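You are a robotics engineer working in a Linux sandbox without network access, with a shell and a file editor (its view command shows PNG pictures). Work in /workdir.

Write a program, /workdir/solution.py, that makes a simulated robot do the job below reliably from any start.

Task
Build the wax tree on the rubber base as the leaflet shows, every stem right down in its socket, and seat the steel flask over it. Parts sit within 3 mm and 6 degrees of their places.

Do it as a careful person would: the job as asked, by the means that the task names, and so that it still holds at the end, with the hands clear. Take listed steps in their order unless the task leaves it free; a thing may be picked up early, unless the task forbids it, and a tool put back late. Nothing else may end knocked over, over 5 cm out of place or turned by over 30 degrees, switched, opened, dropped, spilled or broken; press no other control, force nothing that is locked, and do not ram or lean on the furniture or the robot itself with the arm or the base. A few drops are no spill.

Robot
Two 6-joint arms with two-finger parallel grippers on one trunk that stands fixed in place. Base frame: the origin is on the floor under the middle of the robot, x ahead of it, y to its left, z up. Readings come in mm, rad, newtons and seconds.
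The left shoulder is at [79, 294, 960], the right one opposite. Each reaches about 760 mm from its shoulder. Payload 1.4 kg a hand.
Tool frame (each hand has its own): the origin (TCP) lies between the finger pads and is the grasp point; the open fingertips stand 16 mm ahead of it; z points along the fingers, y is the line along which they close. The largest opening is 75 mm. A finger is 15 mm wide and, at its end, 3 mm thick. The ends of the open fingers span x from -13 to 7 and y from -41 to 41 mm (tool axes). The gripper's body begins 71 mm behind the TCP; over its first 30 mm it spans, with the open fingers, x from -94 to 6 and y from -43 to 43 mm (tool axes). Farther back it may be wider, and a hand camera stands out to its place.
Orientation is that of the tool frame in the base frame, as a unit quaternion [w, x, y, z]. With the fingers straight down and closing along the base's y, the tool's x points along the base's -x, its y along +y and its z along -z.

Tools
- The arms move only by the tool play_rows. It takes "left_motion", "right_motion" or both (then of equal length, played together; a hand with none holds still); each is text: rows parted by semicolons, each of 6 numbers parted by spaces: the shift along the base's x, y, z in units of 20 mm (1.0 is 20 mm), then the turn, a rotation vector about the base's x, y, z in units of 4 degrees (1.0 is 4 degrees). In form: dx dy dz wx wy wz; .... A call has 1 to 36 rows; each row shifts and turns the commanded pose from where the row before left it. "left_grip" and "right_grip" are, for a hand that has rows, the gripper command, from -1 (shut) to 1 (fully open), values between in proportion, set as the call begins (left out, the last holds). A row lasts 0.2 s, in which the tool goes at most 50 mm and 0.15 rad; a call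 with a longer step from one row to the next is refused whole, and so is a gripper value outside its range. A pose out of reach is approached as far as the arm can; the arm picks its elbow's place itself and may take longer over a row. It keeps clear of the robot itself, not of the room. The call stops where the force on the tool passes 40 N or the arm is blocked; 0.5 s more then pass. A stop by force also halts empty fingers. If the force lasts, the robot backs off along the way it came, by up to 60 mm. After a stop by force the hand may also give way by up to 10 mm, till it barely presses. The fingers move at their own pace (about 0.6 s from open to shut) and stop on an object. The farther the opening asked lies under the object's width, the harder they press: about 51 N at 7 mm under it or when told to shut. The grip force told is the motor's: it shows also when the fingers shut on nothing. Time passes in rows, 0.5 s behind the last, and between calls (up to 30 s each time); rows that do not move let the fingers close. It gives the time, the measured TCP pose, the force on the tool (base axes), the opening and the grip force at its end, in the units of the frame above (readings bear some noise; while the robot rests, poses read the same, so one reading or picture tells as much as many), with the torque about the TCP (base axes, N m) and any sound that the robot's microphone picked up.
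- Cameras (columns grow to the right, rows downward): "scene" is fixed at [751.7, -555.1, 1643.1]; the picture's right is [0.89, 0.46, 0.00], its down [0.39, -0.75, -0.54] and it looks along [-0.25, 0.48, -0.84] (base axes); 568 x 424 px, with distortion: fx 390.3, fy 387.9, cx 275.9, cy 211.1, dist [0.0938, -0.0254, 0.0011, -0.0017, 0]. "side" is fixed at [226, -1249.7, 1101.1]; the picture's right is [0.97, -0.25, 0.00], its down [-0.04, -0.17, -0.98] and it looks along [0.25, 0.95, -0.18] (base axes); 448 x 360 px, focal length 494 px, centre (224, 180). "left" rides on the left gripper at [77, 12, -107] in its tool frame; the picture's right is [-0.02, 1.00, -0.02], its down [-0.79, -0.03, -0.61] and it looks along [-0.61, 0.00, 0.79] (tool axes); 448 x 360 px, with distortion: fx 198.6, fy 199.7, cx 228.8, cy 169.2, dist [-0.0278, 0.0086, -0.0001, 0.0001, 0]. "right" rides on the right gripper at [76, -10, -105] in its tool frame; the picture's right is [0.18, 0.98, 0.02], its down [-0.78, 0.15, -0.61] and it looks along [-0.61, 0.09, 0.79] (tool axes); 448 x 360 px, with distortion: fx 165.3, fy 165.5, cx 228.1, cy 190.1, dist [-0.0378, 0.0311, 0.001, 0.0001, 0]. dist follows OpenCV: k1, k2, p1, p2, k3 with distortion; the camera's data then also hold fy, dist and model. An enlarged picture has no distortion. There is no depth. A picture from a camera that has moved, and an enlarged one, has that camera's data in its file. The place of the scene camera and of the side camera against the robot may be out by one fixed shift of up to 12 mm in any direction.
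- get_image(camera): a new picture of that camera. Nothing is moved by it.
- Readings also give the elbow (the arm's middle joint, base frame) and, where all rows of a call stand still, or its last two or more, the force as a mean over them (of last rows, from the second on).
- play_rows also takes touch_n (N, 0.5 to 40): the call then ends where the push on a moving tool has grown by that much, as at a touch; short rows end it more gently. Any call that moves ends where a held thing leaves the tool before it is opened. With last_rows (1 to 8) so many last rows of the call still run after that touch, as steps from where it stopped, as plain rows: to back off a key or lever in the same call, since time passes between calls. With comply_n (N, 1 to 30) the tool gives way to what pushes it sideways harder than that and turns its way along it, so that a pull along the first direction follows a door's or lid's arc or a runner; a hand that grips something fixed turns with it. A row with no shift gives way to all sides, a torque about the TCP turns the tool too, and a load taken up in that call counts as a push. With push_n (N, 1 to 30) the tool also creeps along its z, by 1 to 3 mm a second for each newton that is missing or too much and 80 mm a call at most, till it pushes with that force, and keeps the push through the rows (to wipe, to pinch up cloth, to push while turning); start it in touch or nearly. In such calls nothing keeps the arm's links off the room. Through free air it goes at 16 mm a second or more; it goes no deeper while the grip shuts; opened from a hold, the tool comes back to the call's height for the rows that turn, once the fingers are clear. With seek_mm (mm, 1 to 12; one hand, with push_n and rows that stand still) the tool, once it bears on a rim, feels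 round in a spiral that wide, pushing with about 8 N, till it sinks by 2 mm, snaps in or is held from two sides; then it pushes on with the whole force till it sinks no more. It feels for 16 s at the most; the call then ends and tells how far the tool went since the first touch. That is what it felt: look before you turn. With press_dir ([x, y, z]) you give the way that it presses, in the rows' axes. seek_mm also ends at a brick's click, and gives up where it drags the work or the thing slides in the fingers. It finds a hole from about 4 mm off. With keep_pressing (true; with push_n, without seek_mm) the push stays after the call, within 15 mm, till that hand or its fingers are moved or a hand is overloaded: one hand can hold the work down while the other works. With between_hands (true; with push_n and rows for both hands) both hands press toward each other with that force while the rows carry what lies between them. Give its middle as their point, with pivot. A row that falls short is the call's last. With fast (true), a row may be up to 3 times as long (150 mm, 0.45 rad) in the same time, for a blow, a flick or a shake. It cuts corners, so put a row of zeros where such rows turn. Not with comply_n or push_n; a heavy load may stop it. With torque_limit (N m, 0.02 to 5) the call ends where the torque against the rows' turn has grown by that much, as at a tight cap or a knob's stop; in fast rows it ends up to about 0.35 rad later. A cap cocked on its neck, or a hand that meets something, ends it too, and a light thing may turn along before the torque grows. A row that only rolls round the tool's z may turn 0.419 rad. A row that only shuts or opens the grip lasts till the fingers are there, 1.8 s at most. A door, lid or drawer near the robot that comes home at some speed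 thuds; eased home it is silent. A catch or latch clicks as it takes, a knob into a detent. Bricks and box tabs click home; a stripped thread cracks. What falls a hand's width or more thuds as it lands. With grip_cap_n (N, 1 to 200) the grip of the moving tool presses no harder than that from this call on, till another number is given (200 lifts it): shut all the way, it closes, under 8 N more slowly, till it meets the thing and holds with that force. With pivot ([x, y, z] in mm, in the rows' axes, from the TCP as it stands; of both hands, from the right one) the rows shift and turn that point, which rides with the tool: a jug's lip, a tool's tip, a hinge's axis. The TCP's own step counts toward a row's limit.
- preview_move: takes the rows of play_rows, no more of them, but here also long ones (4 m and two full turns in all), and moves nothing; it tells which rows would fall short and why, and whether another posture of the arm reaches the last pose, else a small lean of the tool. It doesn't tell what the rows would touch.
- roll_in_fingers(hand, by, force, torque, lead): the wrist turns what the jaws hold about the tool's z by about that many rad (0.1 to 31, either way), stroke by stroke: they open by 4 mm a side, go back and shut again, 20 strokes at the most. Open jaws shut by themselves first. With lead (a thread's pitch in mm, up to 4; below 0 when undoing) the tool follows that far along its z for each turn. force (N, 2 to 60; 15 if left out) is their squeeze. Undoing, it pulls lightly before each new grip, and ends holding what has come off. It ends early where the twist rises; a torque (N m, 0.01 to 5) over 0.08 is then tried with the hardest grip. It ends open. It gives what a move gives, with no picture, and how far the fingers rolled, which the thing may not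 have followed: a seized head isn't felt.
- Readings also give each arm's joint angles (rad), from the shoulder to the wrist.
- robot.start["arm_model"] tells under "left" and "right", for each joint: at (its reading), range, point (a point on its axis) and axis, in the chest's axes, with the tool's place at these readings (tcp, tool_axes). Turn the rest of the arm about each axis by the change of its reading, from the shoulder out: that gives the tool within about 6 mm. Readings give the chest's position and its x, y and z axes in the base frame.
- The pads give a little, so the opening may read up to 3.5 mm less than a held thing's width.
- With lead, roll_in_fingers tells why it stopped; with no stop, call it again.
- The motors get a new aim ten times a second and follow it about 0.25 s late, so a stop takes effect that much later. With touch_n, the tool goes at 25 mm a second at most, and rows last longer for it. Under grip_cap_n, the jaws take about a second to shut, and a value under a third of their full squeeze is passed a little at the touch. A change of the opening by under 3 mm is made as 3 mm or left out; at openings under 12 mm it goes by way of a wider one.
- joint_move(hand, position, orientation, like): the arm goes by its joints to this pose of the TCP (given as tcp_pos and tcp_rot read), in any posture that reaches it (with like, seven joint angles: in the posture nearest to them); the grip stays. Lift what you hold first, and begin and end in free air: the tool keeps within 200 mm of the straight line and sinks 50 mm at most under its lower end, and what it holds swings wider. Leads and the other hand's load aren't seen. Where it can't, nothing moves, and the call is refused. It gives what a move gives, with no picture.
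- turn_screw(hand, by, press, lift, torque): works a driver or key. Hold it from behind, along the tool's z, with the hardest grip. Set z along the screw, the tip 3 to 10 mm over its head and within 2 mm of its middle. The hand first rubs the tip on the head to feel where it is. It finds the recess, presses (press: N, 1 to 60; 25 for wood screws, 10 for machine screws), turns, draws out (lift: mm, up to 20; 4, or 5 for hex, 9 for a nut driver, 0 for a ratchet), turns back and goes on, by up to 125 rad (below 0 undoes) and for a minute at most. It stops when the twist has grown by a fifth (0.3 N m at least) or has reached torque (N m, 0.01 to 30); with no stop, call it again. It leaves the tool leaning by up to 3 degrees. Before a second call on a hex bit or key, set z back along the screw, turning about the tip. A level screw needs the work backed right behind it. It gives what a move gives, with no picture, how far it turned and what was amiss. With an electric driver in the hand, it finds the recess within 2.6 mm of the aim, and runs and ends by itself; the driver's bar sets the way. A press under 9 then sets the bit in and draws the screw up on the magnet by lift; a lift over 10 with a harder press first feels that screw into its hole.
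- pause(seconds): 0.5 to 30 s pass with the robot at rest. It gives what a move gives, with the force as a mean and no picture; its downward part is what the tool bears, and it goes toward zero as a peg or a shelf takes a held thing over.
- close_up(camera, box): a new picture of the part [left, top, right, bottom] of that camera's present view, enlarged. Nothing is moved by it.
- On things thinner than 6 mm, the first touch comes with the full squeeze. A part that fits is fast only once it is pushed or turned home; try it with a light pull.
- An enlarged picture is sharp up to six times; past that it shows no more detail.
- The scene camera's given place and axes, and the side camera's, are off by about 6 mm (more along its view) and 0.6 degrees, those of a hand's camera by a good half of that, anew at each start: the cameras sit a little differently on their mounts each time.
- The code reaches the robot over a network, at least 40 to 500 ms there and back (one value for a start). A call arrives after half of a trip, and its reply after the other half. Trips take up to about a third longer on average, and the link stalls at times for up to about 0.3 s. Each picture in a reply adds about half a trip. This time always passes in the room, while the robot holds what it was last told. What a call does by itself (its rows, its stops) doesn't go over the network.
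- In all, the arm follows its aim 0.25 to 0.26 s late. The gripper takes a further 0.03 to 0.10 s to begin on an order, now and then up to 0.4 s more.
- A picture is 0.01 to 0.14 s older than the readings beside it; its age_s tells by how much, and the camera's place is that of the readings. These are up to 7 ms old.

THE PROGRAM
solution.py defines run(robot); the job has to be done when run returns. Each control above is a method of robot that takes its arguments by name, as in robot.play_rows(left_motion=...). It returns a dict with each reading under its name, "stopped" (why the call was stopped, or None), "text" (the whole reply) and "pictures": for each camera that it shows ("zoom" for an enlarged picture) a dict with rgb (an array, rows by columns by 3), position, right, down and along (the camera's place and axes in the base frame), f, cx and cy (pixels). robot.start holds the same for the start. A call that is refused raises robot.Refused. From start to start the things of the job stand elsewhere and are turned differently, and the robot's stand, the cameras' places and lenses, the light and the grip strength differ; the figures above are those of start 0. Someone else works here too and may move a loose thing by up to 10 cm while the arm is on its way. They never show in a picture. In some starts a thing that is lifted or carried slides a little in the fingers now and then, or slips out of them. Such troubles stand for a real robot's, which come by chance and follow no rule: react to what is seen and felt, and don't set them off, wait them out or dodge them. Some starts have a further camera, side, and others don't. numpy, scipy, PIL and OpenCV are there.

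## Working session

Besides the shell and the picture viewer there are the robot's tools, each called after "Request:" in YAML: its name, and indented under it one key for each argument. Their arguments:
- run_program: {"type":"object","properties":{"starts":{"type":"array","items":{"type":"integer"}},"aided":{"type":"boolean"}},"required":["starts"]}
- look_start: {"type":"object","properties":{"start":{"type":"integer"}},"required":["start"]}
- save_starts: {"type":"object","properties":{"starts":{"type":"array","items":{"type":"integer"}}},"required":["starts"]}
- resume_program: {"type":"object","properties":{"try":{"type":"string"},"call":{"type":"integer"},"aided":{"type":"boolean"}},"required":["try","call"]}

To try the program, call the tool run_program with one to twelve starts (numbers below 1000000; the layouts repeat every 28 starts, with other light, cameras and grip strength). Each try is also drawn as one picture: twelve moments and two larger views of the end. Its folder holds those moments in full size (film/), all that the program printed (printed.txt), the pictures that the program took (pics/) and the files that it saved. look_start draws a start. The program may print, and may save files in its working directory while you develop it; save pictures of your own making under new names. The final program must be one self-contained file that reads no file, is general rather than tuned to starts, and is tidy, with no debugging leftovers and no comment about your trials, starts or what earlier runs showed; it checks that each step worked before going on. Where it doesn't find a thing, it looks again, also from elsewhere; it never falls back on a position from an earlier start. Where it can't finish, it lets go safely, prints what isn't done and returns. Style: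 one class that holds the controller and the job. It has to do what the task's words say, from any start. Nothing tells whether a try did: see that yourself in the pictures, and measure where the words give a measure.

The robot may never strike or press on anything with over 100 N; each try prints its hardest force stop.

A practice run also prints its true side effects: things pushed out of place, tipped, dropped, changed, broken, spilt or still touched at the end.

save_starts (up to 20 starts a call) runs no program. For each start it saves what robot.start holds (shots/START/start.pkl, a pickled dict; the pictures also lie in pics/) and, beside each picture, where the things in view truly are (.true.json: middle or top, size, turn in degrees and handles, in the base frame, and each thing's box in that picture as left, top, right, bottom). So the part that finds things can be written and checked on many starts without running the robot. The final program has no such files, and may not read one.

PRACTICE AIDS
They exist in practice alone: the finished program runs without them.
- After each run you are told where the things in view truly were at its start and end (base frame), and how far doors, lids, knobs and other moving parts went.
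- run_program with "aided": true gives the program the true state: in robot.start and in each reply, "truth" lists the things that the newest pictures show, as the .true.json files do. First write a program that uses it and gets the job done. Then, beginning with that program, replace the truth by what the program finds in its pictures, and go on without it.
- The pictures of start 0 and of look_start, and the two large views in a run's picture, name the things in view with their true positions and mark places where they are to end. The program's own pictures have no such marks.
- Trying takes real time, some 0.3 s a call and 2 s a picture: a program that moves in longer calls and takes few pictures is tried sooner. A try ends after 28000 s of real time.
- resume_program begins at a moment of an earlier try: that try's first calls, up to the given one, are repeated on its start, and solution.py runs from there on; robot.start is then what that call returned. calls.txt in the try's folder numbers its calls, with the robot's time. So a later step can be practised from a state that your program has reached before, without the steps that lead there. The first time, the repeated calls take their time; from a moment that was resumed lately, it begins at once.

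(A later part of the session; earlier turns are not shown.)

View /workdir/runs/029_start14/film.png

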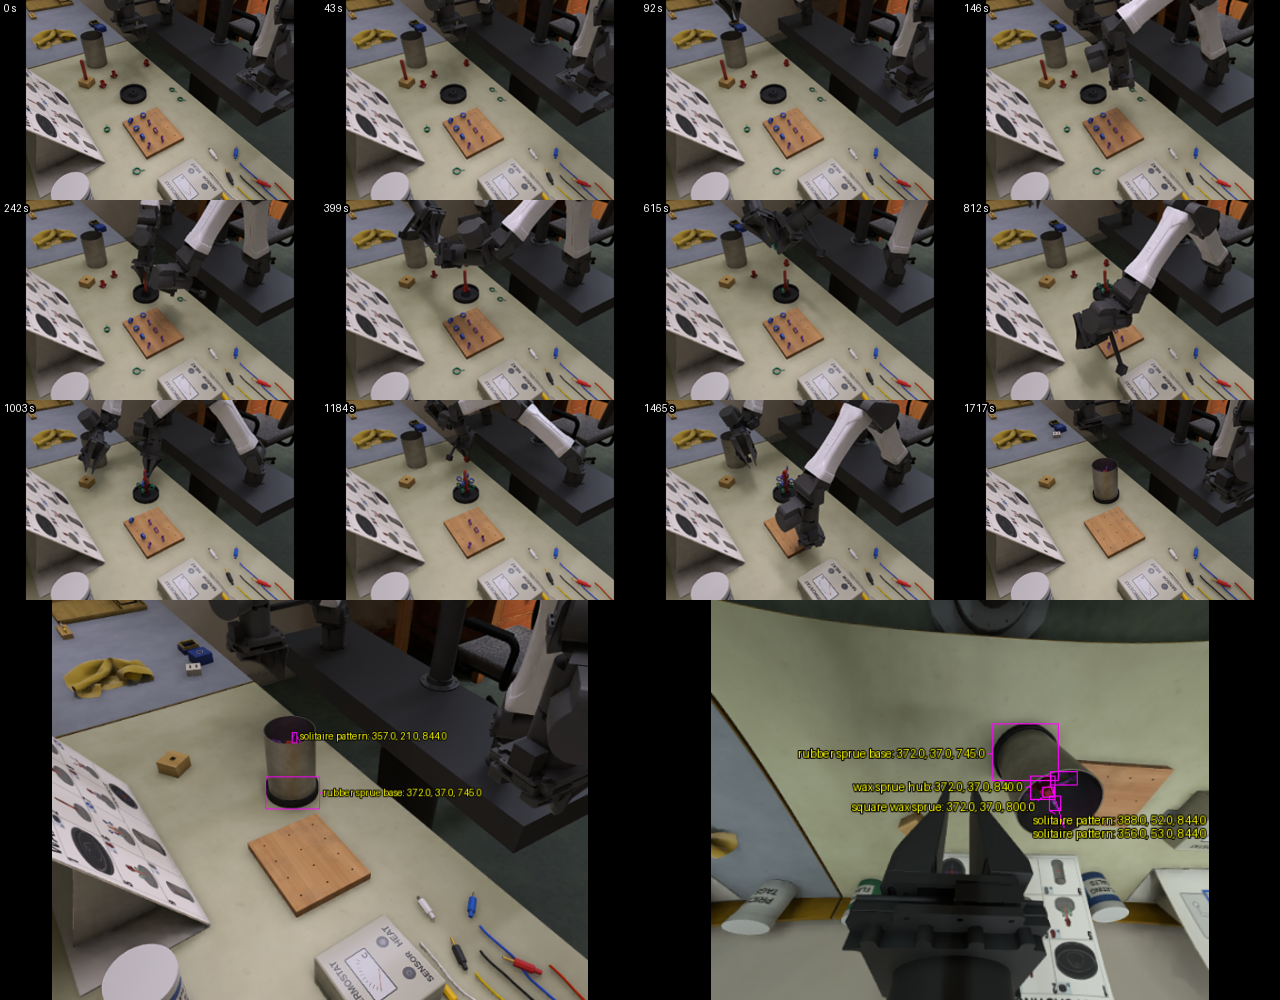

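```bash
cd /workdir && cat src/f_look.py src/g_move.py
```

```text
    # ------------------------------------------------------------ looking

    def photograph(self, camera, box, scale=1):
        reply = self.robot.close_up(camera=camera.name, box=[round(edge) for edge in box])
        return view_of(reply["pictures"]["zoom"], camera, scale)

    def zoom_on(self, camera, points, margin):
        """An enlarged picture of some points with a margin (mm) round them, or None if the camera misses them."""
        lens, seen = camera.lens, apply(inverse(self.world(camera)), points)
        seen = seen[in_view(lens, seen)]
        if len(seen) <= len(points) / 2:
            return None
        uv = pixels(lens, seen)
        size = np.ptp(uv, axis=0) + 2 * margin * lens.f / seen[:, 2].mean()
        half = np.clip((size / lens.size).max(), 1 / 6, 1) * lens.size / 2
        centre = np.clip((uv.min(0) + uv.max(0)) / 2, half, lens.size - half)
        return self.photograph(camera, np.r_[centre - half, centre + half])

    def scenery(self, camera=None):
        """The parts and their holders; for a camera, also the arms. Only its own fingers are just where they are believed."""
        items = [prop(thing.kind.shape, self.world(thing), thing.kind.colour, thing) for thing in self.known()]
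        items += [prop(holder(thing.rest.holder), self.bench.T @ shift(thing.T[:3, 3] * [1, 1, 0]))
                  for thing in self.known() if thing.parent is self.bench and thing.rest.holder]
        for arm in self.arms if camera else ():
            items += self.arm_scenery(arm, arm.q, 0 if camera is arm.camera else 2.5)
        return items

    def scenery_round(self, focus):
        """What may hide a point on the bench or on the tree; small parts that are farther off count as balls."""
        items = [item for item in self.scenery() if not item.owner or item.owner.parent not in self.arms]
        return [item if item.radius > 30 or np.linalg.norm(item.middle - focus) < 70 else prop(BALL, pose(0.8 * item.radius * np.eye(3), item.middle))
                for item in items]

    def arm_scenery(self, arm, q, margin):
        body = bulk(arm, q, 0, 0)
        return ([prop(fingers(arm.width, margin), body.T[0], "black", arm), prop(PALM_SHAPE, body.T[0], "black")]
                + [prop(BALL, pose(radius * np.eye(3), centre), "black") for centre, radius in zip(body.balls[0], body.radii)])

    def in_the_way(self, view, frame, kind):
        return occluders([item for item in self.scenery(view.camera) if item.owner is not frame], self.world(view.camera),
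                         apply(self.world(frame), kind.shape.middle), kind.shape.radius + 5, kind.colour)

    def measure(self, view, frame, kind, slack=0.12, least=0.6):
        """Fits a shape where it is expected in a picture and learns from that. Tells whether it was there.

        A small shape's size tells little of its distance; that is left to a second camera.
        """
        guess, J = self.relation(frame, view.camera)
        depth = np.outer(*2 * [np.r_[guess[:3, 3] @ guess[:3, :3], 0, 0, 0] / kind.shape.radius])
        noise = spread(slack, 30 * slack / kind.shape.radius) + 0.2 ** 2 * depth
        doubt = J @ self.doubt @ J.T + noise
        others = self.in_the_way(view, frame, kind)
        fit = search_pose(view, kind, [guess], doubt, others)
        if fit and fit.quality < 0.75:
            fits = [fit_pose(view, kind, guess, doubt, others, twist) for twist in (fit.twist, 0 * fit.twist)]
            fit = max(filter(None, fits + [fit]), key=lambda fit: fit.quality)
        self.last_fit, self.last_doubt = fit, doubt  # DEV
        if not fit or fit.quality < least or fit.support < 20 or fit.twist @ np.linalg.solve(doubt, fit.twist) > 50:
            return False
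        self.learn(J, noise + depth * (0.1 if kind.colour in ("black", "steel") else 2), fit.info, (np.linalg.inv(doubt) + fit.info) @ fit.twist)
        return True

    def track(self, view, thing):
        """Measures a part, allowing that it was moved if it fits badly where it was."""
        doubt = self.doubt.copy()
        for amount, least in ((0, 0.75), (4, 0.75), (0, 0.6), (2, 0.6)):
            self.unsettle(thing, amount)
            if self.measure(view, thing, thing.kind, least=least):
                return True
            self.doubt = doubt.copy()
        return False

    def look(self, camera, things):
        """Takes one picture of some things and tells for each whether it was seen where expected."""
        doubts = [J[:3] @ self.doubt @ J[:3].T for _, J in (self.relation(thing, camera) for thing in things)]
        view = self.zoom_on(camera, np.vstack([self.surface(thing) for thing in things]), 5 + 1.5 * np.sqrt(max(map(np.trace, doubts))))
        return np.array([bool(view) and self.track(view, thing) for thing in things])

    def best_pose(self, thing, poses, marks):
        """Which of some poses of a part explains best how both hands' cameras show some parts. The first is preferred."""
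        points, scores = np.vstack([self.surface(mark) for mark in marks]), np.zeros(len(poses))
        views = [self.zoom_on(arm.camera, points, 20) for arm in self.arms]
        for view, mark, (k, thing.T) in itertools.product(filter(None, views), marks, enumerate(poses)):
            kind = mark.rest.seen if mark.parent is self.bench else mark.kind
            fit = search_pose(view, kind, [self.relation(mark, view.camera)[0]], spread(5, 4), self.in_the_way(view, mark, mark.kind))
            scores[k] += fit.quality + fit.share if fit else 0
        thing.T = poses[0]
        log("  turn", scores[0].round(2), scores.argmax(), scores.max().round(2), np.median(scores).round(2))  # DEV
        return poses[scores.argmax() if scores.max() > scores[0] + 0.1 else 0]

    def check_turn(self, thing):
        """Tries all turns of a part on the bench; the base is judged by the tree that it carries."""
        spot, tree = shift(thing.T[:3, 3]), self.carried_by(thing)[-5:]
        poses = [spot @ turn(yaw * Z) @ inverse(spot) @ thing.T for yaw in (np.arange(0, 360, 10) * DEG if tree else thing.rest.yaws)]
        best = self.best_pose(thing, poses, tree or [thing])
        if best is not poses[0]:
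            self.assume(thing, self.bench, best, thing.rest.doubt)

    def find_in_hand(self, arm):
        """Tries where a part may have slid to in the fingers. Tells whether it is seen there."""
        thing, pads = arm.load, shift(10 * Z)
        best = self.best_pose(thing, [pads @ turn(angle * DEG * Y) @ inverse(pads) @ thing.T for angle in (0, -12, 12, -24, 24, -36, 36)], [thing])
        self.assume(thing, arm, best, spread((5, 1, 5), (3, 8, 3), best))
        return any([self.look(watcher.camera, [thing])[0] for watcher in (arm, arm.other)])

    def read_hole(self, camera):
        """Finds how the base is turned from the dark corners of its square hole. Tells whether they showed."""
        view = self.zoom_on(camera, self.surface(self.base), 8)
        if not view or not self.track(view, self.base):
            return False
        radius, angle = np.meshgrid((5.4, 5.8, 6.2, 6.6), np.arange(0, 360, 5) * DEG)
        ring = np.dstack([radius * np.cos(angle), radius * np.sin(angle), 0 * angle + BASE_HEIGHT])
        shade = cv2.remap(view.image.mean(2), pixels(view, apply(self.relation(self.base, camera)[0], ring)).astype(np.float32), None, cv2.INTER_CUBIC)
        wave = np.mean((shade - shade.mean()) * np.exp(4j * angle)) / (shade.std() + 1e-6)
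        log("  hole", abs(wave), np.angle(wave) / 4 / DEG)  # DEV
        if abs(wave) < 0.3:
            return False
        self.relabel(self.base, turn(np.angle(wave) / 4 * Z))
        self.loosen(self.base, spread(0, (0, 0, 2)))
        return self.track(view, self.base)

    def look_at_fingers(self, camera, arm):
        shape = fingers(arm.width)
        view = self.zoom_on(camera, apply(arm.T, shape.points[shape.points[:, 2] > -30]), 15)
        return bool(view) and self.measure(view, arm, Record(shape=shape, colour="black"), 0.5)

    # ------------------------------------------------------------ searching the bench

    def missing(self, kind):
        return [thing for thing in self.things if thing.kind is kind and not thing.found]

    def on_bench(self, view, uv, height):
        """Where the rays through some pixels come to a height over the bench."""
        eye = self.world(view.camera)
        ways = rays(view, uv) @ eye[:3, :3].T
        return eye[:3, 3] + ways * (self.bench.T[2, 3] + height - eye[2, 3]) / np.minimum(ways[:, 2:], -1e-3)

    def within_reach(self, points):
        distance = np.min([np.linalg.norm((points - arm.foot)[..., :2], axis=-1) for arm in self.arms], axis=0)
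        return (distance < 820) & (points[..., 0] > 150) & (np.abs(points[..., 1]) < 620)

    def spot_by_outline(self, view, kind):
        """Pixels where a picture looks most like a big round part on the bench."""
        back, found, spots = inverse(self.world(view.camera)), [], []
        for place in BENCH_GRID[::14, ::14][self.within_reach(BENCH_GRID[::14, ::14])]:
            guess = back @ self.bench.T @ shift(place)
            if in_view(view, apply(guess, kind.shape.middle)):
                match, twist = slide_outline(view, kind, guess, spread((30, 30, 5), 0))
                found.append((match, pixels(view, apply(nudge(guess, twist), kind.shape.middle))))
        for match, uv in sorted(found, key=lambda item: -item[0]):
            if match > 0.12 and all(np.linalg.norm(uv - other) > 25 for other in spots):
                spots.append(uv)
        return spots[:3]

    def spot_by_colour(self, view, kind):
        """Pixels where a picture has a patch of a part's colour and size that nothing known explains."""
        back, spots = inverse(self.world(view.camera)), []
        mask = cv2.morphologyEx((tint(view, kind.colour) > 0).astype(np.uint8), cv2.MORPH_CLOSE, np.ones((3, 3)))
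        for thing in self.known():
            seen = apply(back, self.surface(thing))
            if thing.kind.colour in (kind.colour, "purple") and seen[:, 2].min() > 30:
                hull = cv2.convexHull(np.rint(pixels(view, seen)).astype(np.int32))
                cv2.polylines(cv2.fillConvexPoly(mask, hull, 0), [hull], True, 0, 3)
        for *corner, width, height, area in cv2.connectedComponentsWithStats(mask)[2][1:]:
            uv = np.add(corner, [width / 2, height / 2])
            place = self.on_bench(view, uv, kind.shape.radius)[0]
            scale = apply(back, place)[2] / view.f
            if self.within_reach(place) and 0.65 < np.hypot(width, height) * scale / kind.shape.radius < 4 and area * scale ** 2 > 25:
                spots.append(uv)
        return spots

    def identify(self, view, kind, places):
        """Checks in a close picture whether a missing part is there, and takes it into the filter if so.

        places tells where its middle would be for each of its ways to rest.
        """
        eye, fits = self.world(view.camera), []
        others = occluders(self.scenery(view.camera), eye, places[0], kind.shape.radius + 15, kind.colour)
        for rest, place in zip(kind.rests, places):
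            poses = [turn(yaw * Z) @ rest.T for yaw in rest.yaws]
            poses = [inverse(eye) @ shift(place - apply(T, rest.seen.shape.middle)) @ T for T in poses]
            doubt = rest.doubt * np.outer(*2 * [[0, 0, 0, 1, 1, 1]]) + spread(np.sqrt(self.doubt[2, 2] + 40), 1)
            fits.append((search_pose(view, rest.seen, poses, doubt, others), rest))
        fit, rest = max(fits, key=lambda pair: pair[0].quality if pair[0] else 0)
        self.last_fit = fit  # DEV
        if not fit or fit.quality < 0.72:
            return False
        thing, T = self.missing(kind)[0], inverse(self.bench.T) @ eye @ fit.T @ inverse(rest.T)
        self.assume(thing, self.bench, shift(T[:3, 3] * [1, 1, 0]) @ turn(np.arctan2(T[1, 0], T[0, 0]) * Z) @ rest.T, rest.doubt)
        if all(np.linalg.norm(self.middle(other) - self.middle(thing)) > 15 for other in self.known()):
            thing.rest, thing.found = rest, True
            thing.found = self.measure(view, thing, kind)
        return thing.found

    def chart(self, view):
        """Notes where a picture shows the bare bench or rack: nothing stands there, nor between there and the camera."""
        T = self.relation(self.bench, view.camera)[0]
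        seen = apply(T, BENCH_GRID + LEVELS[:, None, None, None] * Z)
        shows = in_view(view, seen) & (np.sum(seen ** 2, axis=-1) < 2.8 * view.f * (seen @ T[:3, 2]) ** 2 / inverse(T)[2, 3])
        column, row = np.moveaxis(np.clip(pixels(view, seen), 0, view.size - 1).astype(int), -1, 0)
        distances = {thing: np.linalg.norm((BENCH_GRID - thing.T[:3, 3])[..., :2], axis=-1) for thing in self.known() if thing.parent is self.bench}
        for level, radius in enumerate((90, 30)):
            near = shows[level] & np.any([distance < radius for thing, distance in distances.items() if thing.rest.holder == LEVELS[level]], axis=0)
            if near.sum() > 8 * radius:
                top = plain_area(view, row[level, near], column[level, near])
                self.bare += shows[0] & (top[row[0], column[0]] > level)
                free = (shows & (cv2.morphologyEx(top, cv2.MORPH_CLOSE, np.ones((19, 19)))[row, column] > 0))[level:]
                self.unseen = np.minimum(self.unseen, np.where(free.any(0), LEVELS[level + free.argmax(0)], LEVELS[-1]))
        for thing, distance in distances.items():
            under = distance < (28 if thing.rest.holder else min(thing.kind.shape.radius, 54) + 10)
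            self.unseen[under], self.bare[under] = thing.rest.holder, 0 if thing.rest.holder else 2
        self.clutter = self.unseen * ~beyond_front_edge(self.bare) if self.bare.sum() > 3000 else self.unseen

    def scan(self, camera):
        """Searches all that a camera sees for the parts that are missing, and charts the bench."""
        size, tried = camera.lens.size, []

        def follow_up(view, kind, spots):
            for uv in spots:
                places = [self.on_bench(view, uv, apply(rest.T, rest.seen.shape.middle)[2])[0] for rest in kind.rests]
                if self.missing(kind) and all(kind is not other or np.linalg.norm(places[0] - there) > 8 for other, there in tried):
                    tried.append((kind, places[0]))
                    close = self.zoom_on(camera, places, kind.shape.radius + 12)
                    if close:
                        self.identify(close, kind, places)

        self.get_bearings(camera, 3)
        whole = self.photograph(camera, np.r_[0, 0, size], 2)
        for kind in (BASE, FLASK):
            if self.missing(kind):
                follow_up(whole, kind, self.spot_by_outline(whole, kind))
        for corner in sorted(itertools.product((0, 0.3, 0.6), repeat=2), key=lambda corner: -corner.count(0.3)):
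            kinds = [kind for kind in (*TIERS, HUB, SPRUE) if self.missing(kind)]
            probes = size * (corner + np.array(list(itertools.product((0.05, 0.2, 0.35), repeat=2))))
            if kinds and self.within_reach(self.on_bench(whole, 2 * probes, 0)).any():
                tile = self.photograph(camera, np.r_[size * corner, size * corner + 0.4 * size])
                for kind in kinds:
                    follow_up(tile, kind, self.spot_by_colour(tile, kind))
        self.chart(whole)

    def get_bearings(self, camera, count):
        """Ties a camera to the bench by a few parts that it sees, big ones first."""
        back = inverse(self.world(camera))
        things = [thing for thing in self.known() if thing.parent is self.bench and in_view(camera.lens, apply(back, self.middle(thing)), 0.05)]
        for thing in things[:3 * count]:
            count -= count > 0 and self.look(camera, [thing])[0]

    # ------------------------------------------------------------ keeping clear

    def body(self, arm):
        return bulk(arm, arm.q, 0, arm.width)

    def obstacles(self, *but):
        """Points on all that stands on the bench, part by part."""
        return [self.surface(thing) for thing in self.known(*but, *[arm.load for arm in self.arms])]

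    def headroom(self, points, wary=False):
        """Height of points over the bench and the holders; if wary, over all that might stand there."""
        tops = self.clutter[cells(points)]
        return points[..., 2] - self.bench.T[2, 3] - np.where(wary | (tops < LEVELS[2]), tops, RACK_HEIGHT)

    def clearance(self, body, obstacles, rival=None):
        """For each posture of an arm: its distance from what is known, and how deep it dips into what is not."""
        hand = hand_studs(body)
        room = np.minimum((self.headroom(hand) + GRAZE).min(1), (self.headroom(body.balls) - body.radii).min(1) - 3)
        room = np.minimum(room, trunk_distance(body))
        if rival:
            room = np.minimum(room, arms_distance(body, rival))
            obstacles = obstacles + list(hand_studs(rival))
        for points in obstacles:
            middle = points.mean(0)
            near = hand_distance(body, [middle])[:, 0] < np.linalg.norm(points - middle, axis=1).max() + np.where(room > 0, 30, -np.inf)
            room[near] = np.minimum(room[near], hand_distance(body, points, near).min(1))
        if obstacles:
            room = np.minimum(room, arm_distance(body, np.vstack(obstacles)) - 5)
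        dip = np.maximum(-self.headroom(hand[:, GRAZE == 0], True).min(1), (body.radii - self.headroom(body.balls, True)).max(1))
        return room, np.maximum(dip, 0)

    def route(self, arm, q, rival=None):
        """A clear path to a posture, or None."""
        obstacles, best = self.obstacles(), (np.inf, None)
        nearest = KDTree(np.vstack(obstacles + (list(hand_studs(rival)) if rival else []) + [np.zeros(3)]))
        for height, drawn_in in itertools.product((0, 70, 120, 180, 250, 330), (0, 90, 250)):
            if drawn_in and best[0] < 25:
                continue
            ends = [arm.goal, q]
            path = eased_path(arm, [ends[0], *[raised(arm, end, self.bench.T[2, 3] + height, drawn_in) for end in ends], ends[1]], TRAVEL_PACE)
            body = bulk(arm, path, 0, arm.width)
            room, dip = self.clearance(body, obstacles, rival)
            low = apply(body.T @ arm.load.T, arm.load.kind.studs) if arm.load else apply(body.T, [16 * Z])
            if arm.load:
                room = np.minimum(room, np.minimum(nearest.query(low, distance_upper_bound=40)[0] - 4, self.headroom(low)).min(1))
            dip = np.maximum(dip, -self.headroom(low, True).min(1))
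            cost = 0.1 * len(path) + np.sum(np.maximum(1 - room / 28, 0) ** 2) * 8 + dip.sum() / 40
            if room.min() > min(8, room[0] - 1.5, room[-1] - 1.5) and cost < best[0]:
                best = cost, path
        return best[1]

    # ------------------------------------------------------------ moving

    def play(self, arm, aims, **options):
        """Sends postures as rows. The robot rounds each row, so the sum of what was sent is kept."""
        rows = []
        for T in tool_at(arm, np.array(aims)):
            distance, angle = gap(arm.sent, T)
            for left in range(int(max(distance / 48, angle / 0.145)) + 1, 0, -1):
                step, spin = np.round((T[:3, 3] - arm.sent[:3, 3]) / left, 1), np.round(rotvec(T @ inverse(arm.sent)) / left, 3)
                arm.sent = pose((turn(spin) @ arm.sent)[:3, :3], arm.sent[:3, 3] + step)
                rows.append(" ".join(f"{value:.6f}" for value in np.r_[step / 20, spin / (4 * DEG)]))
        for first in range(0, len(rows), 36):
            reply = self.robot.play_rows(**{f"{arm.name}_motion": ";".join(rows[first:first + 36])}, **options)
            self.take_readings(reply)
            self.reply = reply  # DEV
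            reason = reply["stopped"] or next((value for key, value in reply.items() if "out of reach" in key), None)
            if reason:
                self.start_afresh(arm, reply)
                raise RuntimeError(f"the {arm.name} arm was stopped: {reason}")

    def start_afresh(self, arm, reply):
        """After a stop it is unknown how far the command had got, so it is set to where the arm is."""
        arm.sent = tool_pose(reply, arm.name)
        with contextlib.suppress(self.robot.Refused):
            self.take_readings(self.robot.joint_move(hand=arm.name, position=reply[f"{arm.name}_tcp_pos"], orientation=reply[f"{arm.name}_tcp_rot"],
                                                     like=reply[f"{arm.name}_joint angles"]))
        self.relax(arm)

    def relax(self, arm):
        """Makes the place where an arm has come to rest its goal, so that it presses on nothing."""
        arm.goal, arm.trim, arm.lead = arm.q, arm.read - arm.q, np.zeros(6)

    def follow(self, arm, postures, **options):
        """Moves through postures, one a row, leading each joint by as much as its friction holds it back."""
        aims = []
        for q in postures:
            arm.lead, arm.goal = np.clip(arm.lead + 4 * (q - arm.goal), -arm.friction, arm.friction), q
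            aims.append(q + arm.lead + arm.trim)
        self.play(arm, aims + aims[-1:], **options)

    def slide(self, arm, T, pace=4.0):
        self.follow(arm, straight_path(arm, tool_at(arm, arm.goal), T, pace))

    def wiggle(self, arm, about, radius, twist):
        """Spirals the tool out and in again round the z of a frame, twisting to and fro about it."""
        T, share = tool_at(arm, arm.goal), np.linspace(0, 1, 30)
        waves = np.sin(np.pi * share) ** 0.5 * np.array([np.cos(8 * np.pi * share), np.sin(8 * np.pi * share), np.sin(6 * np.pi * share)])
        self.follow(arm, [joints(arm, nudge(about, np.r_[radius * x, radius * y, 0, 0, 0, twist * z]) @ inverse(about) @ T) for x, y, z in waves.T])

    def set_opening(self, arm, width):
        self.follow(arm, [arm.goal], **{f"{arm.name}_grip": float(np.clip(width / 37.5 - 1, -1, 1))})

    def measure_friction(self, arm):
        """Comes to one posture from both sides: half the difference is what each joint's friction holds back."""
        centre, stops = arm.goal, []
        for side in (1, -1, 1, -1):
            self.follow(arm, [centre + side * share * np.array([0.05, -0.05, 0.06, -0.06, -0.06, 0.06]) for share in (0.5, 1, 1, *np.linspace(1, 0, 8))])
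            stops.append(side * arm.read)
        arm.friction = np.abs(np.mean(stops, axis=0))

    def take_post(self, arm, focus, across, distance=190, rival=None, groups=(), scenery=()):
        """Moves an empty hand, clear of the other arm, to where its camera has a good view of a point.

        Each group of points should show among the scenery, best when seen along across: a direction, or the axes of a plane.
        """
        q, eye = np.vstack([arm.goal, arm.lookouts.q]), np.concatenate([[self.world(arm.camera)], arm.lookouts.eye])
        seen = apply(inverse(eye), focus + 30 * np.vstack([np.eye(3), -np.eye(3)]))
        own = np.vstack([apply(inverse(arm.mount), shape.points)[shape.faces] for shape in (fingers(arm.width), fingers(0), PALM_SHAPE)])
        sees = in_view(arm.camera.lens, seen, 0.03).all(1)
        sees[sees] = (first_hits(own, seen[sees].reshape(-1, 3)).reshape(-1, 6) == 0).all(1)
        sight = eye[:, :3, 3] - focus
        cost = np.abs(np.linalg.norm(sight, axis=1) - distance) / 130 + 12 * ~sees + 0.5 * np.abs(q - arm.goal) @ [1, 1, 0.6, 0.3, 0.3, 0.2]
        cost += 4 * (1 - np.linalg.norm(unit(sight) @ np.atleast_2d(across).T, axis=1))
        cost = self.vary(cost)
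        cost[0] -= 1
        shortlist = np.r_[np.argsort(cost)[:250], np.argsort(cost)[250::40]]
        room, dip = self.clearance(bulk(arm, q[shortlist], 0, 75), self.obstacles(), rival or self.body(arm.other))
        shortlist, cost = shortlist[room > 25], (cost[shortlist] + dip / 5 + 30 / np.maximum(room, 1))[room > 25]
        for points in groups:
            cost += 5 * (1 - visible_share(points, eye[shortlist, :3, 3], scenery))
        for index in shortlist[np.argsort(cost)[:6]]:
            if index == 0:
                return
            path = self.route(arm, q[index], self.body(arm.other))
            if path is not None:
                arm.trim = -arm.errors[0]
                return self.follow(arm, path)
        raise RuntimeError(f"the {arm.name} arm finds no way to make room")
```

```bash
cd /workdir && cat src/h_hand.py src/i_plan.py
```

```text
    # ------------------------------------------------------------ taking and letting go

    def travel(self, arm, q):
        path = self.route(arm, q, self.body(arm.other))
        if path is None:
            raise RuntimeError(f"no clear way for the {arm.name} arm")
        self.follow(arm, path)

    def arrive(self, arm, poses, focus, watched, across):
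        """Takes a hand to the first of the poses that it will work in, and posts the other hand to watch.

        watched lists parts and where they will be.
        """
        postures = joints(arm, np.array(poses))
        path = self.route(arm, postures[0])
        if path is None:
            raise RuntimeError(f"no clear way for the {arm.name} arm")
        scenery = self.scenery_round(focus) + self.arm_scenery(arm, postures[-1], 2.5) + [prop(thing.kind.shape, T) for thing, T in watched if thing is arm.load]
        groups = [nearest_few(apply(T, thing.kind.studs), focus) for thing, T in watched]
        self.take_post(arm.other, focus, across, 190, bulk(arm, np.vstack([path[::3], postures]), 0, arm.width), groups, scenery)
        self.travel(arm, postures[0])

    def observe(self, arm, things):
        """Looks at things with both hands' cameras. One that shows in neither picture is no longer where it was."""
        for thing, seen in zip(things, self.look(arm.camera, things) | self.look(arm.other.camera, things)):
            if not seen:
                self.doubted.append(thing)
                raise RuntimeError(f"the {thing.kind.name} is not where it was")

    def make_up(self, arm, share):
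        """Aims from now on so as to make up for a share of what the joints have missed."""
        arm.trim = arm.trim + share * (arm.goal - arm.q)

    def come_again(self, arm, T, run_up):
        """Backs off and comes to T anew, so that the joints stop as they did the last time."""
        q = joints(arm, T)
        self.follow(arm, [*straight_path(arm, tool_at(arm, arm.goal), tool_at(arm, q + run_up), 4), *np.linspace(q + run_up, q, 8)])
        self.note_arrival(arm, q + run_up)  # DEV

    def back_out(self, arm):
        """Leaves a tight place by the way that was noted for it."""
        way, arm.way_out = arm.way_out, None
        if way is not None:
            self.slide(arm, shift(way) @ tool_at(arm, arm.goal), 3 + np.linalg.norm(way) / 40)

    def dock(self, arm, thing, grip):
        """Brings open fingers round a part. Gives how far they are off the grip, between the pads.

        For a rough grip they are lined up over the part and then lowered.
        """
        def off_by(height):
            self.unsettle(thing, 0.5)
            self.observe(arm, [thing])
            miss = difference(shift(height * Z) @ self.world(thing) @ grip.T @ shift(10 * Z), arm.T @ shift(10 * Z))
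            log(f"  dock [{self.robot.n}]", height, miss[:3].round(1), (miss[3:] / DEG).round(), "F", arm.force.round())  # DEV
            return miss

        tolerance = np.r_[np.array([1.3, 1.8, 1.3]) * max(thing.kind.catch, 1), np.full(3, 0.1 if grip.rough else 0.06)]
        if np.any(np.abs(off_by(0) + STANDOFF * np.eye(6)[2]) > [20, 20, 20, 0.2, 0.2, 0.2]):
            raise RuntimeError(f"the {thing.kind.name} lies otherwise than it seemed")
        hover, back = (9, Z) if grip.rough else (0, -arm.T[:3, 2])
        run_up, unloaded = run_up_for(arm, self.world(thing) @ grip.T, 12 * back), arm.force
        arm.way_out = STANDOFF * back
        self.make_up(arm, 1)
        for attempt in range(10):
            self.come_again(arm, shift(hover * Z) @ self.world(thing) @ grip.T, run_up)
            miss, push = off_by(hover), (arm.force - unloaded) @ back
            if np.all(np.abs(miss) < tolerance * (1 + 0.12 * attempt + (push > 6))):
                if hover:
                    self.slide(arm, shift(-(hover + grip.press + arm.T[2, :3] @ miss[:3]) * Z) @ tool_at(arm, arm.goal), 2)
                    miss = off_by(0)
                if not hover or np.all(np.abs(miss) < tolerance * [2, 1.6, 2 + grip.press, 2, 2, 2]):
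                    return miss
            elif push > 8:
                break
            else:
                self.make_up(arm, 0.7)
        raise RuntimeError(f"the {arm.name} hand does not get round the {thing.kind.name}")

    def grasp(self, arm, thing, grip):
        """Shuts a hand that stands off a part on it."""
        miss, arm.grip = self.dock(arm, thing, grip), grip
        self.follow(arm, 4 * [arm.goal], **{f"{arm.name}_grip": -1.0, "grip_cap_n": thing.kind.squeeze})
        log("  closed", arm.width, self.reply[f"{arm.name}_gripper_force"])  # DEV
        if not 0.35 * grip.width < arm.width < grip.width + (1.5 if thing.kind is SPRUE else 7):
            self.release(arm)
            raise RuntimeError(f"the {arm.name} hand did not get hold of the {thing.kind.name}")
        self.assume(thing, arm, inverse(nudge(grip.T @ shift(10 * Z), miss * [1, 0, 1, 0, 1, 0]) @ shift(-10 * Z)), spread(0.3, 4 * grip.rough))
        arm.load, thing.seat, thing.seated = thing, None, False
        self.unsettle(thing, 3)

    def pick(self, arm, thing, grip):
        T, lift = self.world(thing) @ grip.T, self.lift_for(thing)
        log("PICK", thing.kind.name, self.middle(thing).round(), arm.name, round(grip.width, 1), inverse(grip.T)[:3, 2:].T.ravel().round(1), "pitch", round(np.arcsin(min(-T[2, 2], 1)) / DEG))  # DEV
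        self.set_opening(arm, grip.width + grip.opening)
        sight = T[:3, :3] @ unit(arm.mount[:3, 3])
        self.arrive(arm, [T @ shift(-STANDOFF * Z), shift(lift) @ T, T], apply(T, 10 * Z), [(thing, self.world(thing))], skew(sight))
        if thing.parent is self.bench and thing.kind not in (BASE, FLASK):
            self.check_turn(thing)
        self.grasp(arm, thing, grip)
        arm.way_out = lift
        self.back_out(arm)
        self.observe(arm, [thing])
        self.make_up(arm, 0.8)
        log("  in hand", (difference(grip.T, inverse(thing.T)) * [1, 1, 1, 57, 57, 57]).round(1))  # DEV

    def hand_over(self, giver, offer, grip):
        taker, thing = giver.other, giver.load
        log("PASS", *self.note, grip.width, inverse(grip.T)[:3, 2:].T.ravel().round(1))  # DEV
        self.set_opening(taker, grip.width + grip.opening)
        self.arrive(giver, [tool_at(giver, offer)], apply(tool_at(giver, offer), 10 * Z), [], Z)
        self.observe(giver, [thing])
        self.travel(taker, joints(taker, self.world(thing) @ grip.T @ shift(-STANDOFF * Z)))
        self.grasp(taker, thing, grip)
        taker.way_out = None
        self.release(giver)
        self.observe(taker, [thing])
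        log("  in hand", (difference(grip.T, inverse(thing.T)) * [1, 1, 1, 57, 57, 57]).round(1))  # DEV

    def release(self, arm):
        """Opens a hand and draws it back."""
        self.relax(arm)
        self.follow(arm, [arm.goal])
        arm.load, arm.way_out = None, -STANDOFF * arm.T[:3, 2]
        self.set_opening(arm, arm.width + min(arm.grip.opening, OPEN_TO_LEAVE))
        self.back_out(arm)

    def set_down(self, arm, seat, twin):
        """Lays what a hand holds on the bench."""
        thing, T = arm.load, self.bench.T @ seat.T @ twin
        log("SET", thing.kind.name, T[:3, 3], arm.name)  # DEV
        self.arrive(arm, [shift(height * Z) @ T @ inverse(thing.T) for height in (25, 0)], T[:3, 3], [(thing, T)], Z)
        self.observe(arm, [thing])
        for camera in (arm.camera, arm.other.camera):
            self.get_bearings(camera, 2)
        self.make_up(arm, 1)
        arm.way_out = 30 * Z
        self.slide(arm, shift(-3 * Z) @ T @ inverse(thing.T), 2.5)
        self.assume(thing, self.bench, seat.T, thing.kind.rests[0].doubt / 9)
        thing.rest, thing.seat, thing.seated = thing.kind.rests[0], seat, thing is self.base
        self.release(arm)
        self.observe(arm, [thing])

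    def put_aside(self, arm):
        """Lets what a hand holds go just over a free place of the bench, however it may come to lie."""
        thing, body = arm.load, self.body(arm)
        low = min(self.surface(thing)[:, 2].min(), hand_studs(body)[..., 2].min() - 3) - self.bench.T[2, 3]
        middle = self.middle(thing) * [1, 1, 0]
        poses = np.array([shift(spot + (2 - low) * Z) @ turn(yaw * Z) @ shift(-middle) @ arm.T
                          for spot in self.free_spots(thing, 8) for yaw in np.arange(0, 360, 15) * DEG])
        costs = self.grip_costs(arm, poses, arm.width, 0, 25 * Z, OPEN_TO_LEAVE, self.obstacles())
        log("ASIDE", thing.kind.name, costs.min())  # DEV
        if costs.min() == np.inf:
            self.travel(arm, arm.home)
            raise RuntimeError(f"no place to put the {thing.kind.name}")
        T = poses[self.vary(costs).argmin()]
        self.arrive(arm, [shift(25 * Z) @ T, T], T[:3, 3], [], Z)
        self.slide(arm, T, 3)
        self.lose(thing)
        self.release(arm)

    # ------------------------------------------------------------ fitting

    def misfit(self, thing, seat):
        """How far a part's tip is beside and above its place in a seat, and by how much the part leans and is twisted."""
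        tip = shift(thing.kind.tip)
        miss = min((difference(self.world(seat.parent) @ seat.T @ twin @ tip, self.world(thing) @ tip) for twin in thing.kind.twins),
                   key=lambda miss: abs(miss[5]))
        return Record(aside=np.hypot(*miss[:2]), height=miss[2], lean=np.hypot(*miss[3:5]), twist=abs(miss[5]),
                      all=miss,  # DEV
                      )

    def sits_well(self, thing):
        miss = self.misfit(thing, thing.seat)
        return miss.aside < 2.8 and miss.height < 2.5 and (thing.kind is FLASK or miss.twist < 4.5 * DEG)

    def check_fit(self, arm, thing, seat, touched):
        self.unsettle(thing, touched)
        self.unsettle(seat.parent, touched)
        self.observe(arm, [seat.parent, thing])
        self.note_fit(arm, thing, seat)  # DEV
        return self.misfit(thing, seat)

    def insert(self, arm, seat, twin):
        """Brings what a hand holds over a seat and down into it. Lets go only once it is seen to be in."""
        thing, kind = arm.load, arm.load.kind
        log("INSERT", kind.name, arm.name, (self.world(seat.parent) @ seat.T)[:3, 2])  # DEV

        def tool(height):
            return self.world(seat.parent) @ seat.T @ twin @ shift(height * Z) @ inverse(thing.T)

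        mouth = tool(seat.depth) @ thing.T
        focus, axis = apply(mouth, kind.tip), mouth[:3, 2]
        across = unit(np.cross(axis, (tool(seat.depth) @ arm.mount)[:3, 3] - focus))
        self.arrive(arm, [tool(seat.clear + 22), tool(0), tool(seat.depth)], focus, [(thing, mouth), (seat.parent, self.world(seat.parent))], across)
        self.check_fit(arm, thing, seat, 0.5)
        self.make_up(arm, 1)
        height, run_up = seat.clear + 2, run_up_for(arm, tool(seat.depth), 12 * axis)
        for attempt in range(18):
            arm.way_out = (seat.clear + 22 - height) * axis
            self.come_again(arm, tool(height), run_up)
            miss = self.check_fit(arm, thing, seat, 0.2)
            if height > seat.depth + 2 and miss.aside < 4:
                height = max(height - 28, seat.depth + 2)
            elif miss.aside < kind.catch * (0.8 + 0.03 * attempt) and miss.lean < 3 * DEG:
                if self.push_home(arm, seat, tool):
                    break
                continue
            self.make_up(arm, 0.6)
        else:
            raise RuntimeError(f"the {kind.name} does not go in")
        self.attach(thing, seat.parent)
        thing.seat = seat
        self.release(arm)
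        self.check_fit(arm, thing, seat, 2)
        thing.seated = self.sits_well(thing)

    def push_home(self, arm, seat, tool):
        """Pushes a part that hovers over its seat down, circling where it catches. Draws it out again if that fails."""
        thing, axis = arm.load, (self.world(seat.parent) @ seat.T)[:3, 2]
        miss, stuck, stalls = self.misfit(thing, seat), False, 0
        aim = seat.depth - 5.5
        T = shift((aim - miss.height) * axis) @ tool_at(arm, arm.goal)
        while stalls < 3 and miss.aside < 1.5 + thing.kind.catch:
            arm.way_out = (seat.clear + 22 - aim) * axis
            self.slide(arm, T, 1.8 if aim > seat.depth - 12 else 3)
            if stuck:
                self.wiggle(arm, self.world(thing), 1.5 + 0.7 * stalls, (1 if thing.kind in TIERS else 4 + 1.5 * stalls) * DEG)
            before, miss = miss, self.check_fit(arm, thing, seat, 1 + stuck)
            if aim < 0 and miss.height < 1.5 + 0.4 * stalls:
                return True
            stuck = miss.height > max(aim + 2.5, 1.5)
            stalls += stuck and miss.height > before.height - 1.5
            aim = max(miss.height - (5 + stalls if stuck or miss.height > seat.depth - 4.5 else 20), -2 - stalls)
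            T = tool(aim)
        self.slide(arm, shift((seat.depth + 5 - aim) * axis) @ T, 3)
        return False

    # ------------------------------------------------------------ choosing grips and places

    def vary(self, costs):
        """Costs, upset the more the more steps have just failed, so that the next try differs."""
        return costs + min(self.failures, 4) * (2 * self.random.random() + self.random.random(np.shape(costs)))

    def grip_costs(self, arm, tools, widths, cost, lift, opening, obstacles):
        """Adds what it costs to have the tool at each pose, to come or go with open fingers and to lift."""
        stages = joints(arm, np.array([tools, tools @ shift(-STANDOFF * Z), shift(lift) @ tools]))
        spare = leeway(arm, stages).min(0)
        cost = cost + np.where(spare > 0.02, 0.25 / np.maximum(spare, 0.02), np.inf)
        for q, weight in zip(stages, (10, 5, 3)):
            live = np.isfinite(cost)
            if live.any():
                spans = [np.broadcast_to(span, live.shape)[live] for span in (widths, widths + opening)]
                room, dip = self.clearance(bulk(arm, q[live], *spans), obstacles)
                cost[live] += np.where(room > 1, weight / np.clip(room, 1, 25), np.inf) + np.minimum(np.sqrt(dip), 8)
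        return cost

    def lift_for(self, thing):
        return 30 * Z if thing.parent is self.bench else (thing.seat.clear + 20) * self.world(thing)[:3, 2]

    def taking_costs(self, arm, thing, T, lift=30 * Z):
        kind = thing.kind
        return self.grip_costs(arm, T @ kind.twins[:, None] @ kind.grips.T, kind.grips.width, own_costs(kind), lift, kind.grips.opening, self.obstacles(thing))

    def fitting_costs(self, arm, seat, grips, tree=()):
        """What each twin of each grip costs at a seat. The hand's camera has to see a ring's stem."""
        kind, T = seat.kind, self.world(seat.parent) @ seat.T
        tools, ousted = T @ kind.twins[:, None] @ grips.T, [thing for thing in self.things if thing.seat is seat or thing.kind is kind is BASE]
        obstacles = self.obstacles(*ousted) + [apply(item.T, studs(item.shape, 5)) for item in tree]
        if seat.parent is self.bench:
            return self.grip_costs(arm, tools, grips.width, 0, 25 * Z, OPEN_TO_LEAVE, obstacles)
        cost = self.grip_costs(arm, tools, grips.width, np.where(grips.rough, np.inf, 0), (seat.clear + 22) * T[:3, 2], OPEN_TO_LEAVE, obstacles)
        live = np.isfinite(cost)
        if kind in TIERS and live.any():
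            marks = apply(T, kind.tip + seat.depth * Z + np.array([(0, y, z) for y in (-4, 4) for z in (2, 9)]))
            tree = tree or [item for item in self.scenery() if item.owner and item.owner.seat and item.owner not in ousted]
            cost[live] += 10 * (1 - visible_share(marks, (tools[live] @ arm.mount)[:, :3, 3], tree))
        return cost

    def ways_to_fit(self, thing, T, lift, fitting):
        """For each seat, given its fitting costs: the cheapest way to get a part there from T, as (cost, arm, grip)."""
        kind, ways = thing.kind, [[] for _ in fitting]
        for arm in self.arms:
            taking = self.vary(self.taking_costs(arm, thing, T, lift))
            best = taking.min(0)
            passed = [k for k in np.argsort(best + 5 * ~kind.grips.rough)[[0, 1, 2, 4, 7, 11, 16]] if kind in TIERS and best[k] < np.inf]
            passing = [passing_table(arm, kind, k) for k in passed]
            for costs, found in zip(fitting, ways):
                onward = np.minimum(costs[arm], RELAY_COST)
                onward[passed] = np.minimum(onward[passed], [PASSING_COST + (table + costs[arm.other]).min() for table in passing])
                found.append(((taking + onward).min(), arm, cheapest_grip(kind, taking + onward)))
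        return [min(found, key=lambda way: way[0]) for found in ways]

    def seat_costs(self, seat):
        return {arm: self.fitting_costs(arm, seat, seat.kind.grips).min(0) for arm in self.arms}

    def meeting(self, giver, onward):
        """The cheapest way to pass on what a hand holds: (cost, the giver's posture, the taker's grip)."""
        taker, thing = giver.other, giver.load
        costs = self.vary(passing_costs(giver, thing.kind, thing.T, giver.width, min(giver.grip.opening, OPEN_TO_LEAVE)) + onward)
        offers = np.tile(np.eye(4), (20000, 1, 1))
        offers[:, :3, :3] = Rotation.random(len(offers), self.random).as_matrix()
        offers[:, :3, 3] = self.random.uniform([280, -150, 80], [520, 150, 320], (len(offers), 3)) + self.bench.T[:3, 3]
        giving = joints(giver, np.array([offers, offers @ shift(-STANDOFF * Z)]))
        live = leeway(giver, giving).min(0) > 0.25
        offers, giving, obstacles, best = offers[live], giving[:, live], self.obstacles(), (np.inf, None, None)
        for _ in range(min(6, np.isfinite(costs).sum())):
            cost, grip = costs.min(), cheapest_grip(thing.kind, costs)
            costs.flat[costs.argmin()] = np.inf
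            taking = joints(taker, np.array([offers @ thing.T @ grip.T @ shift(-back * Z) for back in (0, STANDOFF)]))
            spare = np.minimum(leeway(taker, taking), leeway(giver, giving)).min(0)
            effort = 0.3 / np.maximum(spare, 0.01) + 0.08 * np.abs(giving[0] - giver.goal).sum(1)
            for n in np.argsort(effort)[:min(25, (spare > 0.1).sum())]:
                bodies = bulk(giver, giving[:, n], 0, giver.width), bulk(taker, taking[:, n], 0, 30)
                rooms, dips = np.hstack([self.clearance(body, obstacles) for body in bodies])
                least = min(rooms.min() - 15, arms_distance(*bodies).min())
                total = PASSING_COST + cost + effort[n] + 15 / np.clip(least, 1e-3, 30) + dips.max() / 25
                if least > 3 and total < best[0]:
                    best = total, giving[0, n], grip
                    self.note = round(cost, 1), round(least), offers[n, :3, 3].round()  # DEV
        return best

    def free_spots(self, thing, count):
        """Places on the bare bench with room for a part, well apart, the handiest for both arms first."""
        free = (self.bare > 1).astype(np.uint8)
        for points in self.obstacles(thing):
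            free[cells(points)] = 0
        room = CELL * cv2.distanceTransform(free, cv2.DIST_L2, 5) - min(thing.kind.shape.radius, 57)
        cost = np.where(room > 8, np.linalg.norm(BENCH_GRID - HANDY_PLACE, axis=-1) - 2 * np.minimum(room, 45), np.inf)
        spots = []
        while len(spots) < count and cost.min() < np.inf:
            spots.append(BENCH_GRID.reshape(-1, 3)[cost.argmin()])
            cost[np.linalg.norm(BENCH_GRID - spots[-1], axis=-1) < 40] = np.inf
        return spots

    def bench_seat(self, kind, spot, yaw):
        return make_seat(kind, self.bench, shift(spot) @ turn(yaw * Z) @ kind.rests[0].T, 0)

    def relay(self, arm, seat):
        """Sets a part down where it can be taken anew with a grip that suits its seat."""
        thing, fitting, best = arm.load, [self.seat_costs(seat)], (np.inf,)
        for spot, yaw in itertools.product(self.free_spots(thing, 5), range(0, 360 if thing.kind in TIERS else 90, 30)):
            place = self.bench_seat(thing.kind, spot, yaw * DEG)
            costs = self.fitting_costs(arm, place, held_grip(arm))
            if costs.min() < np.inf:
                cost = costs.min() + self.ways_to_fit(thing, self.bench.T @ place.T, 30 * Z, fitting)[0][0]
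                best = min(best, (cost, place, thing.kind.twins[costs.argmin()]), key=lambda way: way[0])
        if best[0] < np.inf:
            self.set_down(arm, *best[1:])
        else:
            self.put_aside(arm)

    def site_cost(self, site):
        """How hard it would be to build the tree on a base at a site."""
        base = Record(parent=self.bench, T=site.T)
        sprue = sprue_seat(base)
        hubs = [hub_seat(sprue, tier) for tier in range(len(TIERS))]
        tree = [prop(seat.kind.shape, self.world(seat)) for seat in (site, sprue, hubs[0])]
        self.base.found = False
        costs = [min(40, *[(self.fitting_costs(arm, seat, seat.kind.grips, tree[:parts]) + own_costs(seat.kind)).min() for arm in self.arms])
                 for seat, parts in [(flask_seat(base), 1), (hubs[0], 2)] + [(seat, 3) for seat in ring_seats(hubs[0], TIERS[0])]]
        self.base.found = True
        self.note = costs  # DEV
        return sum(costs)
```

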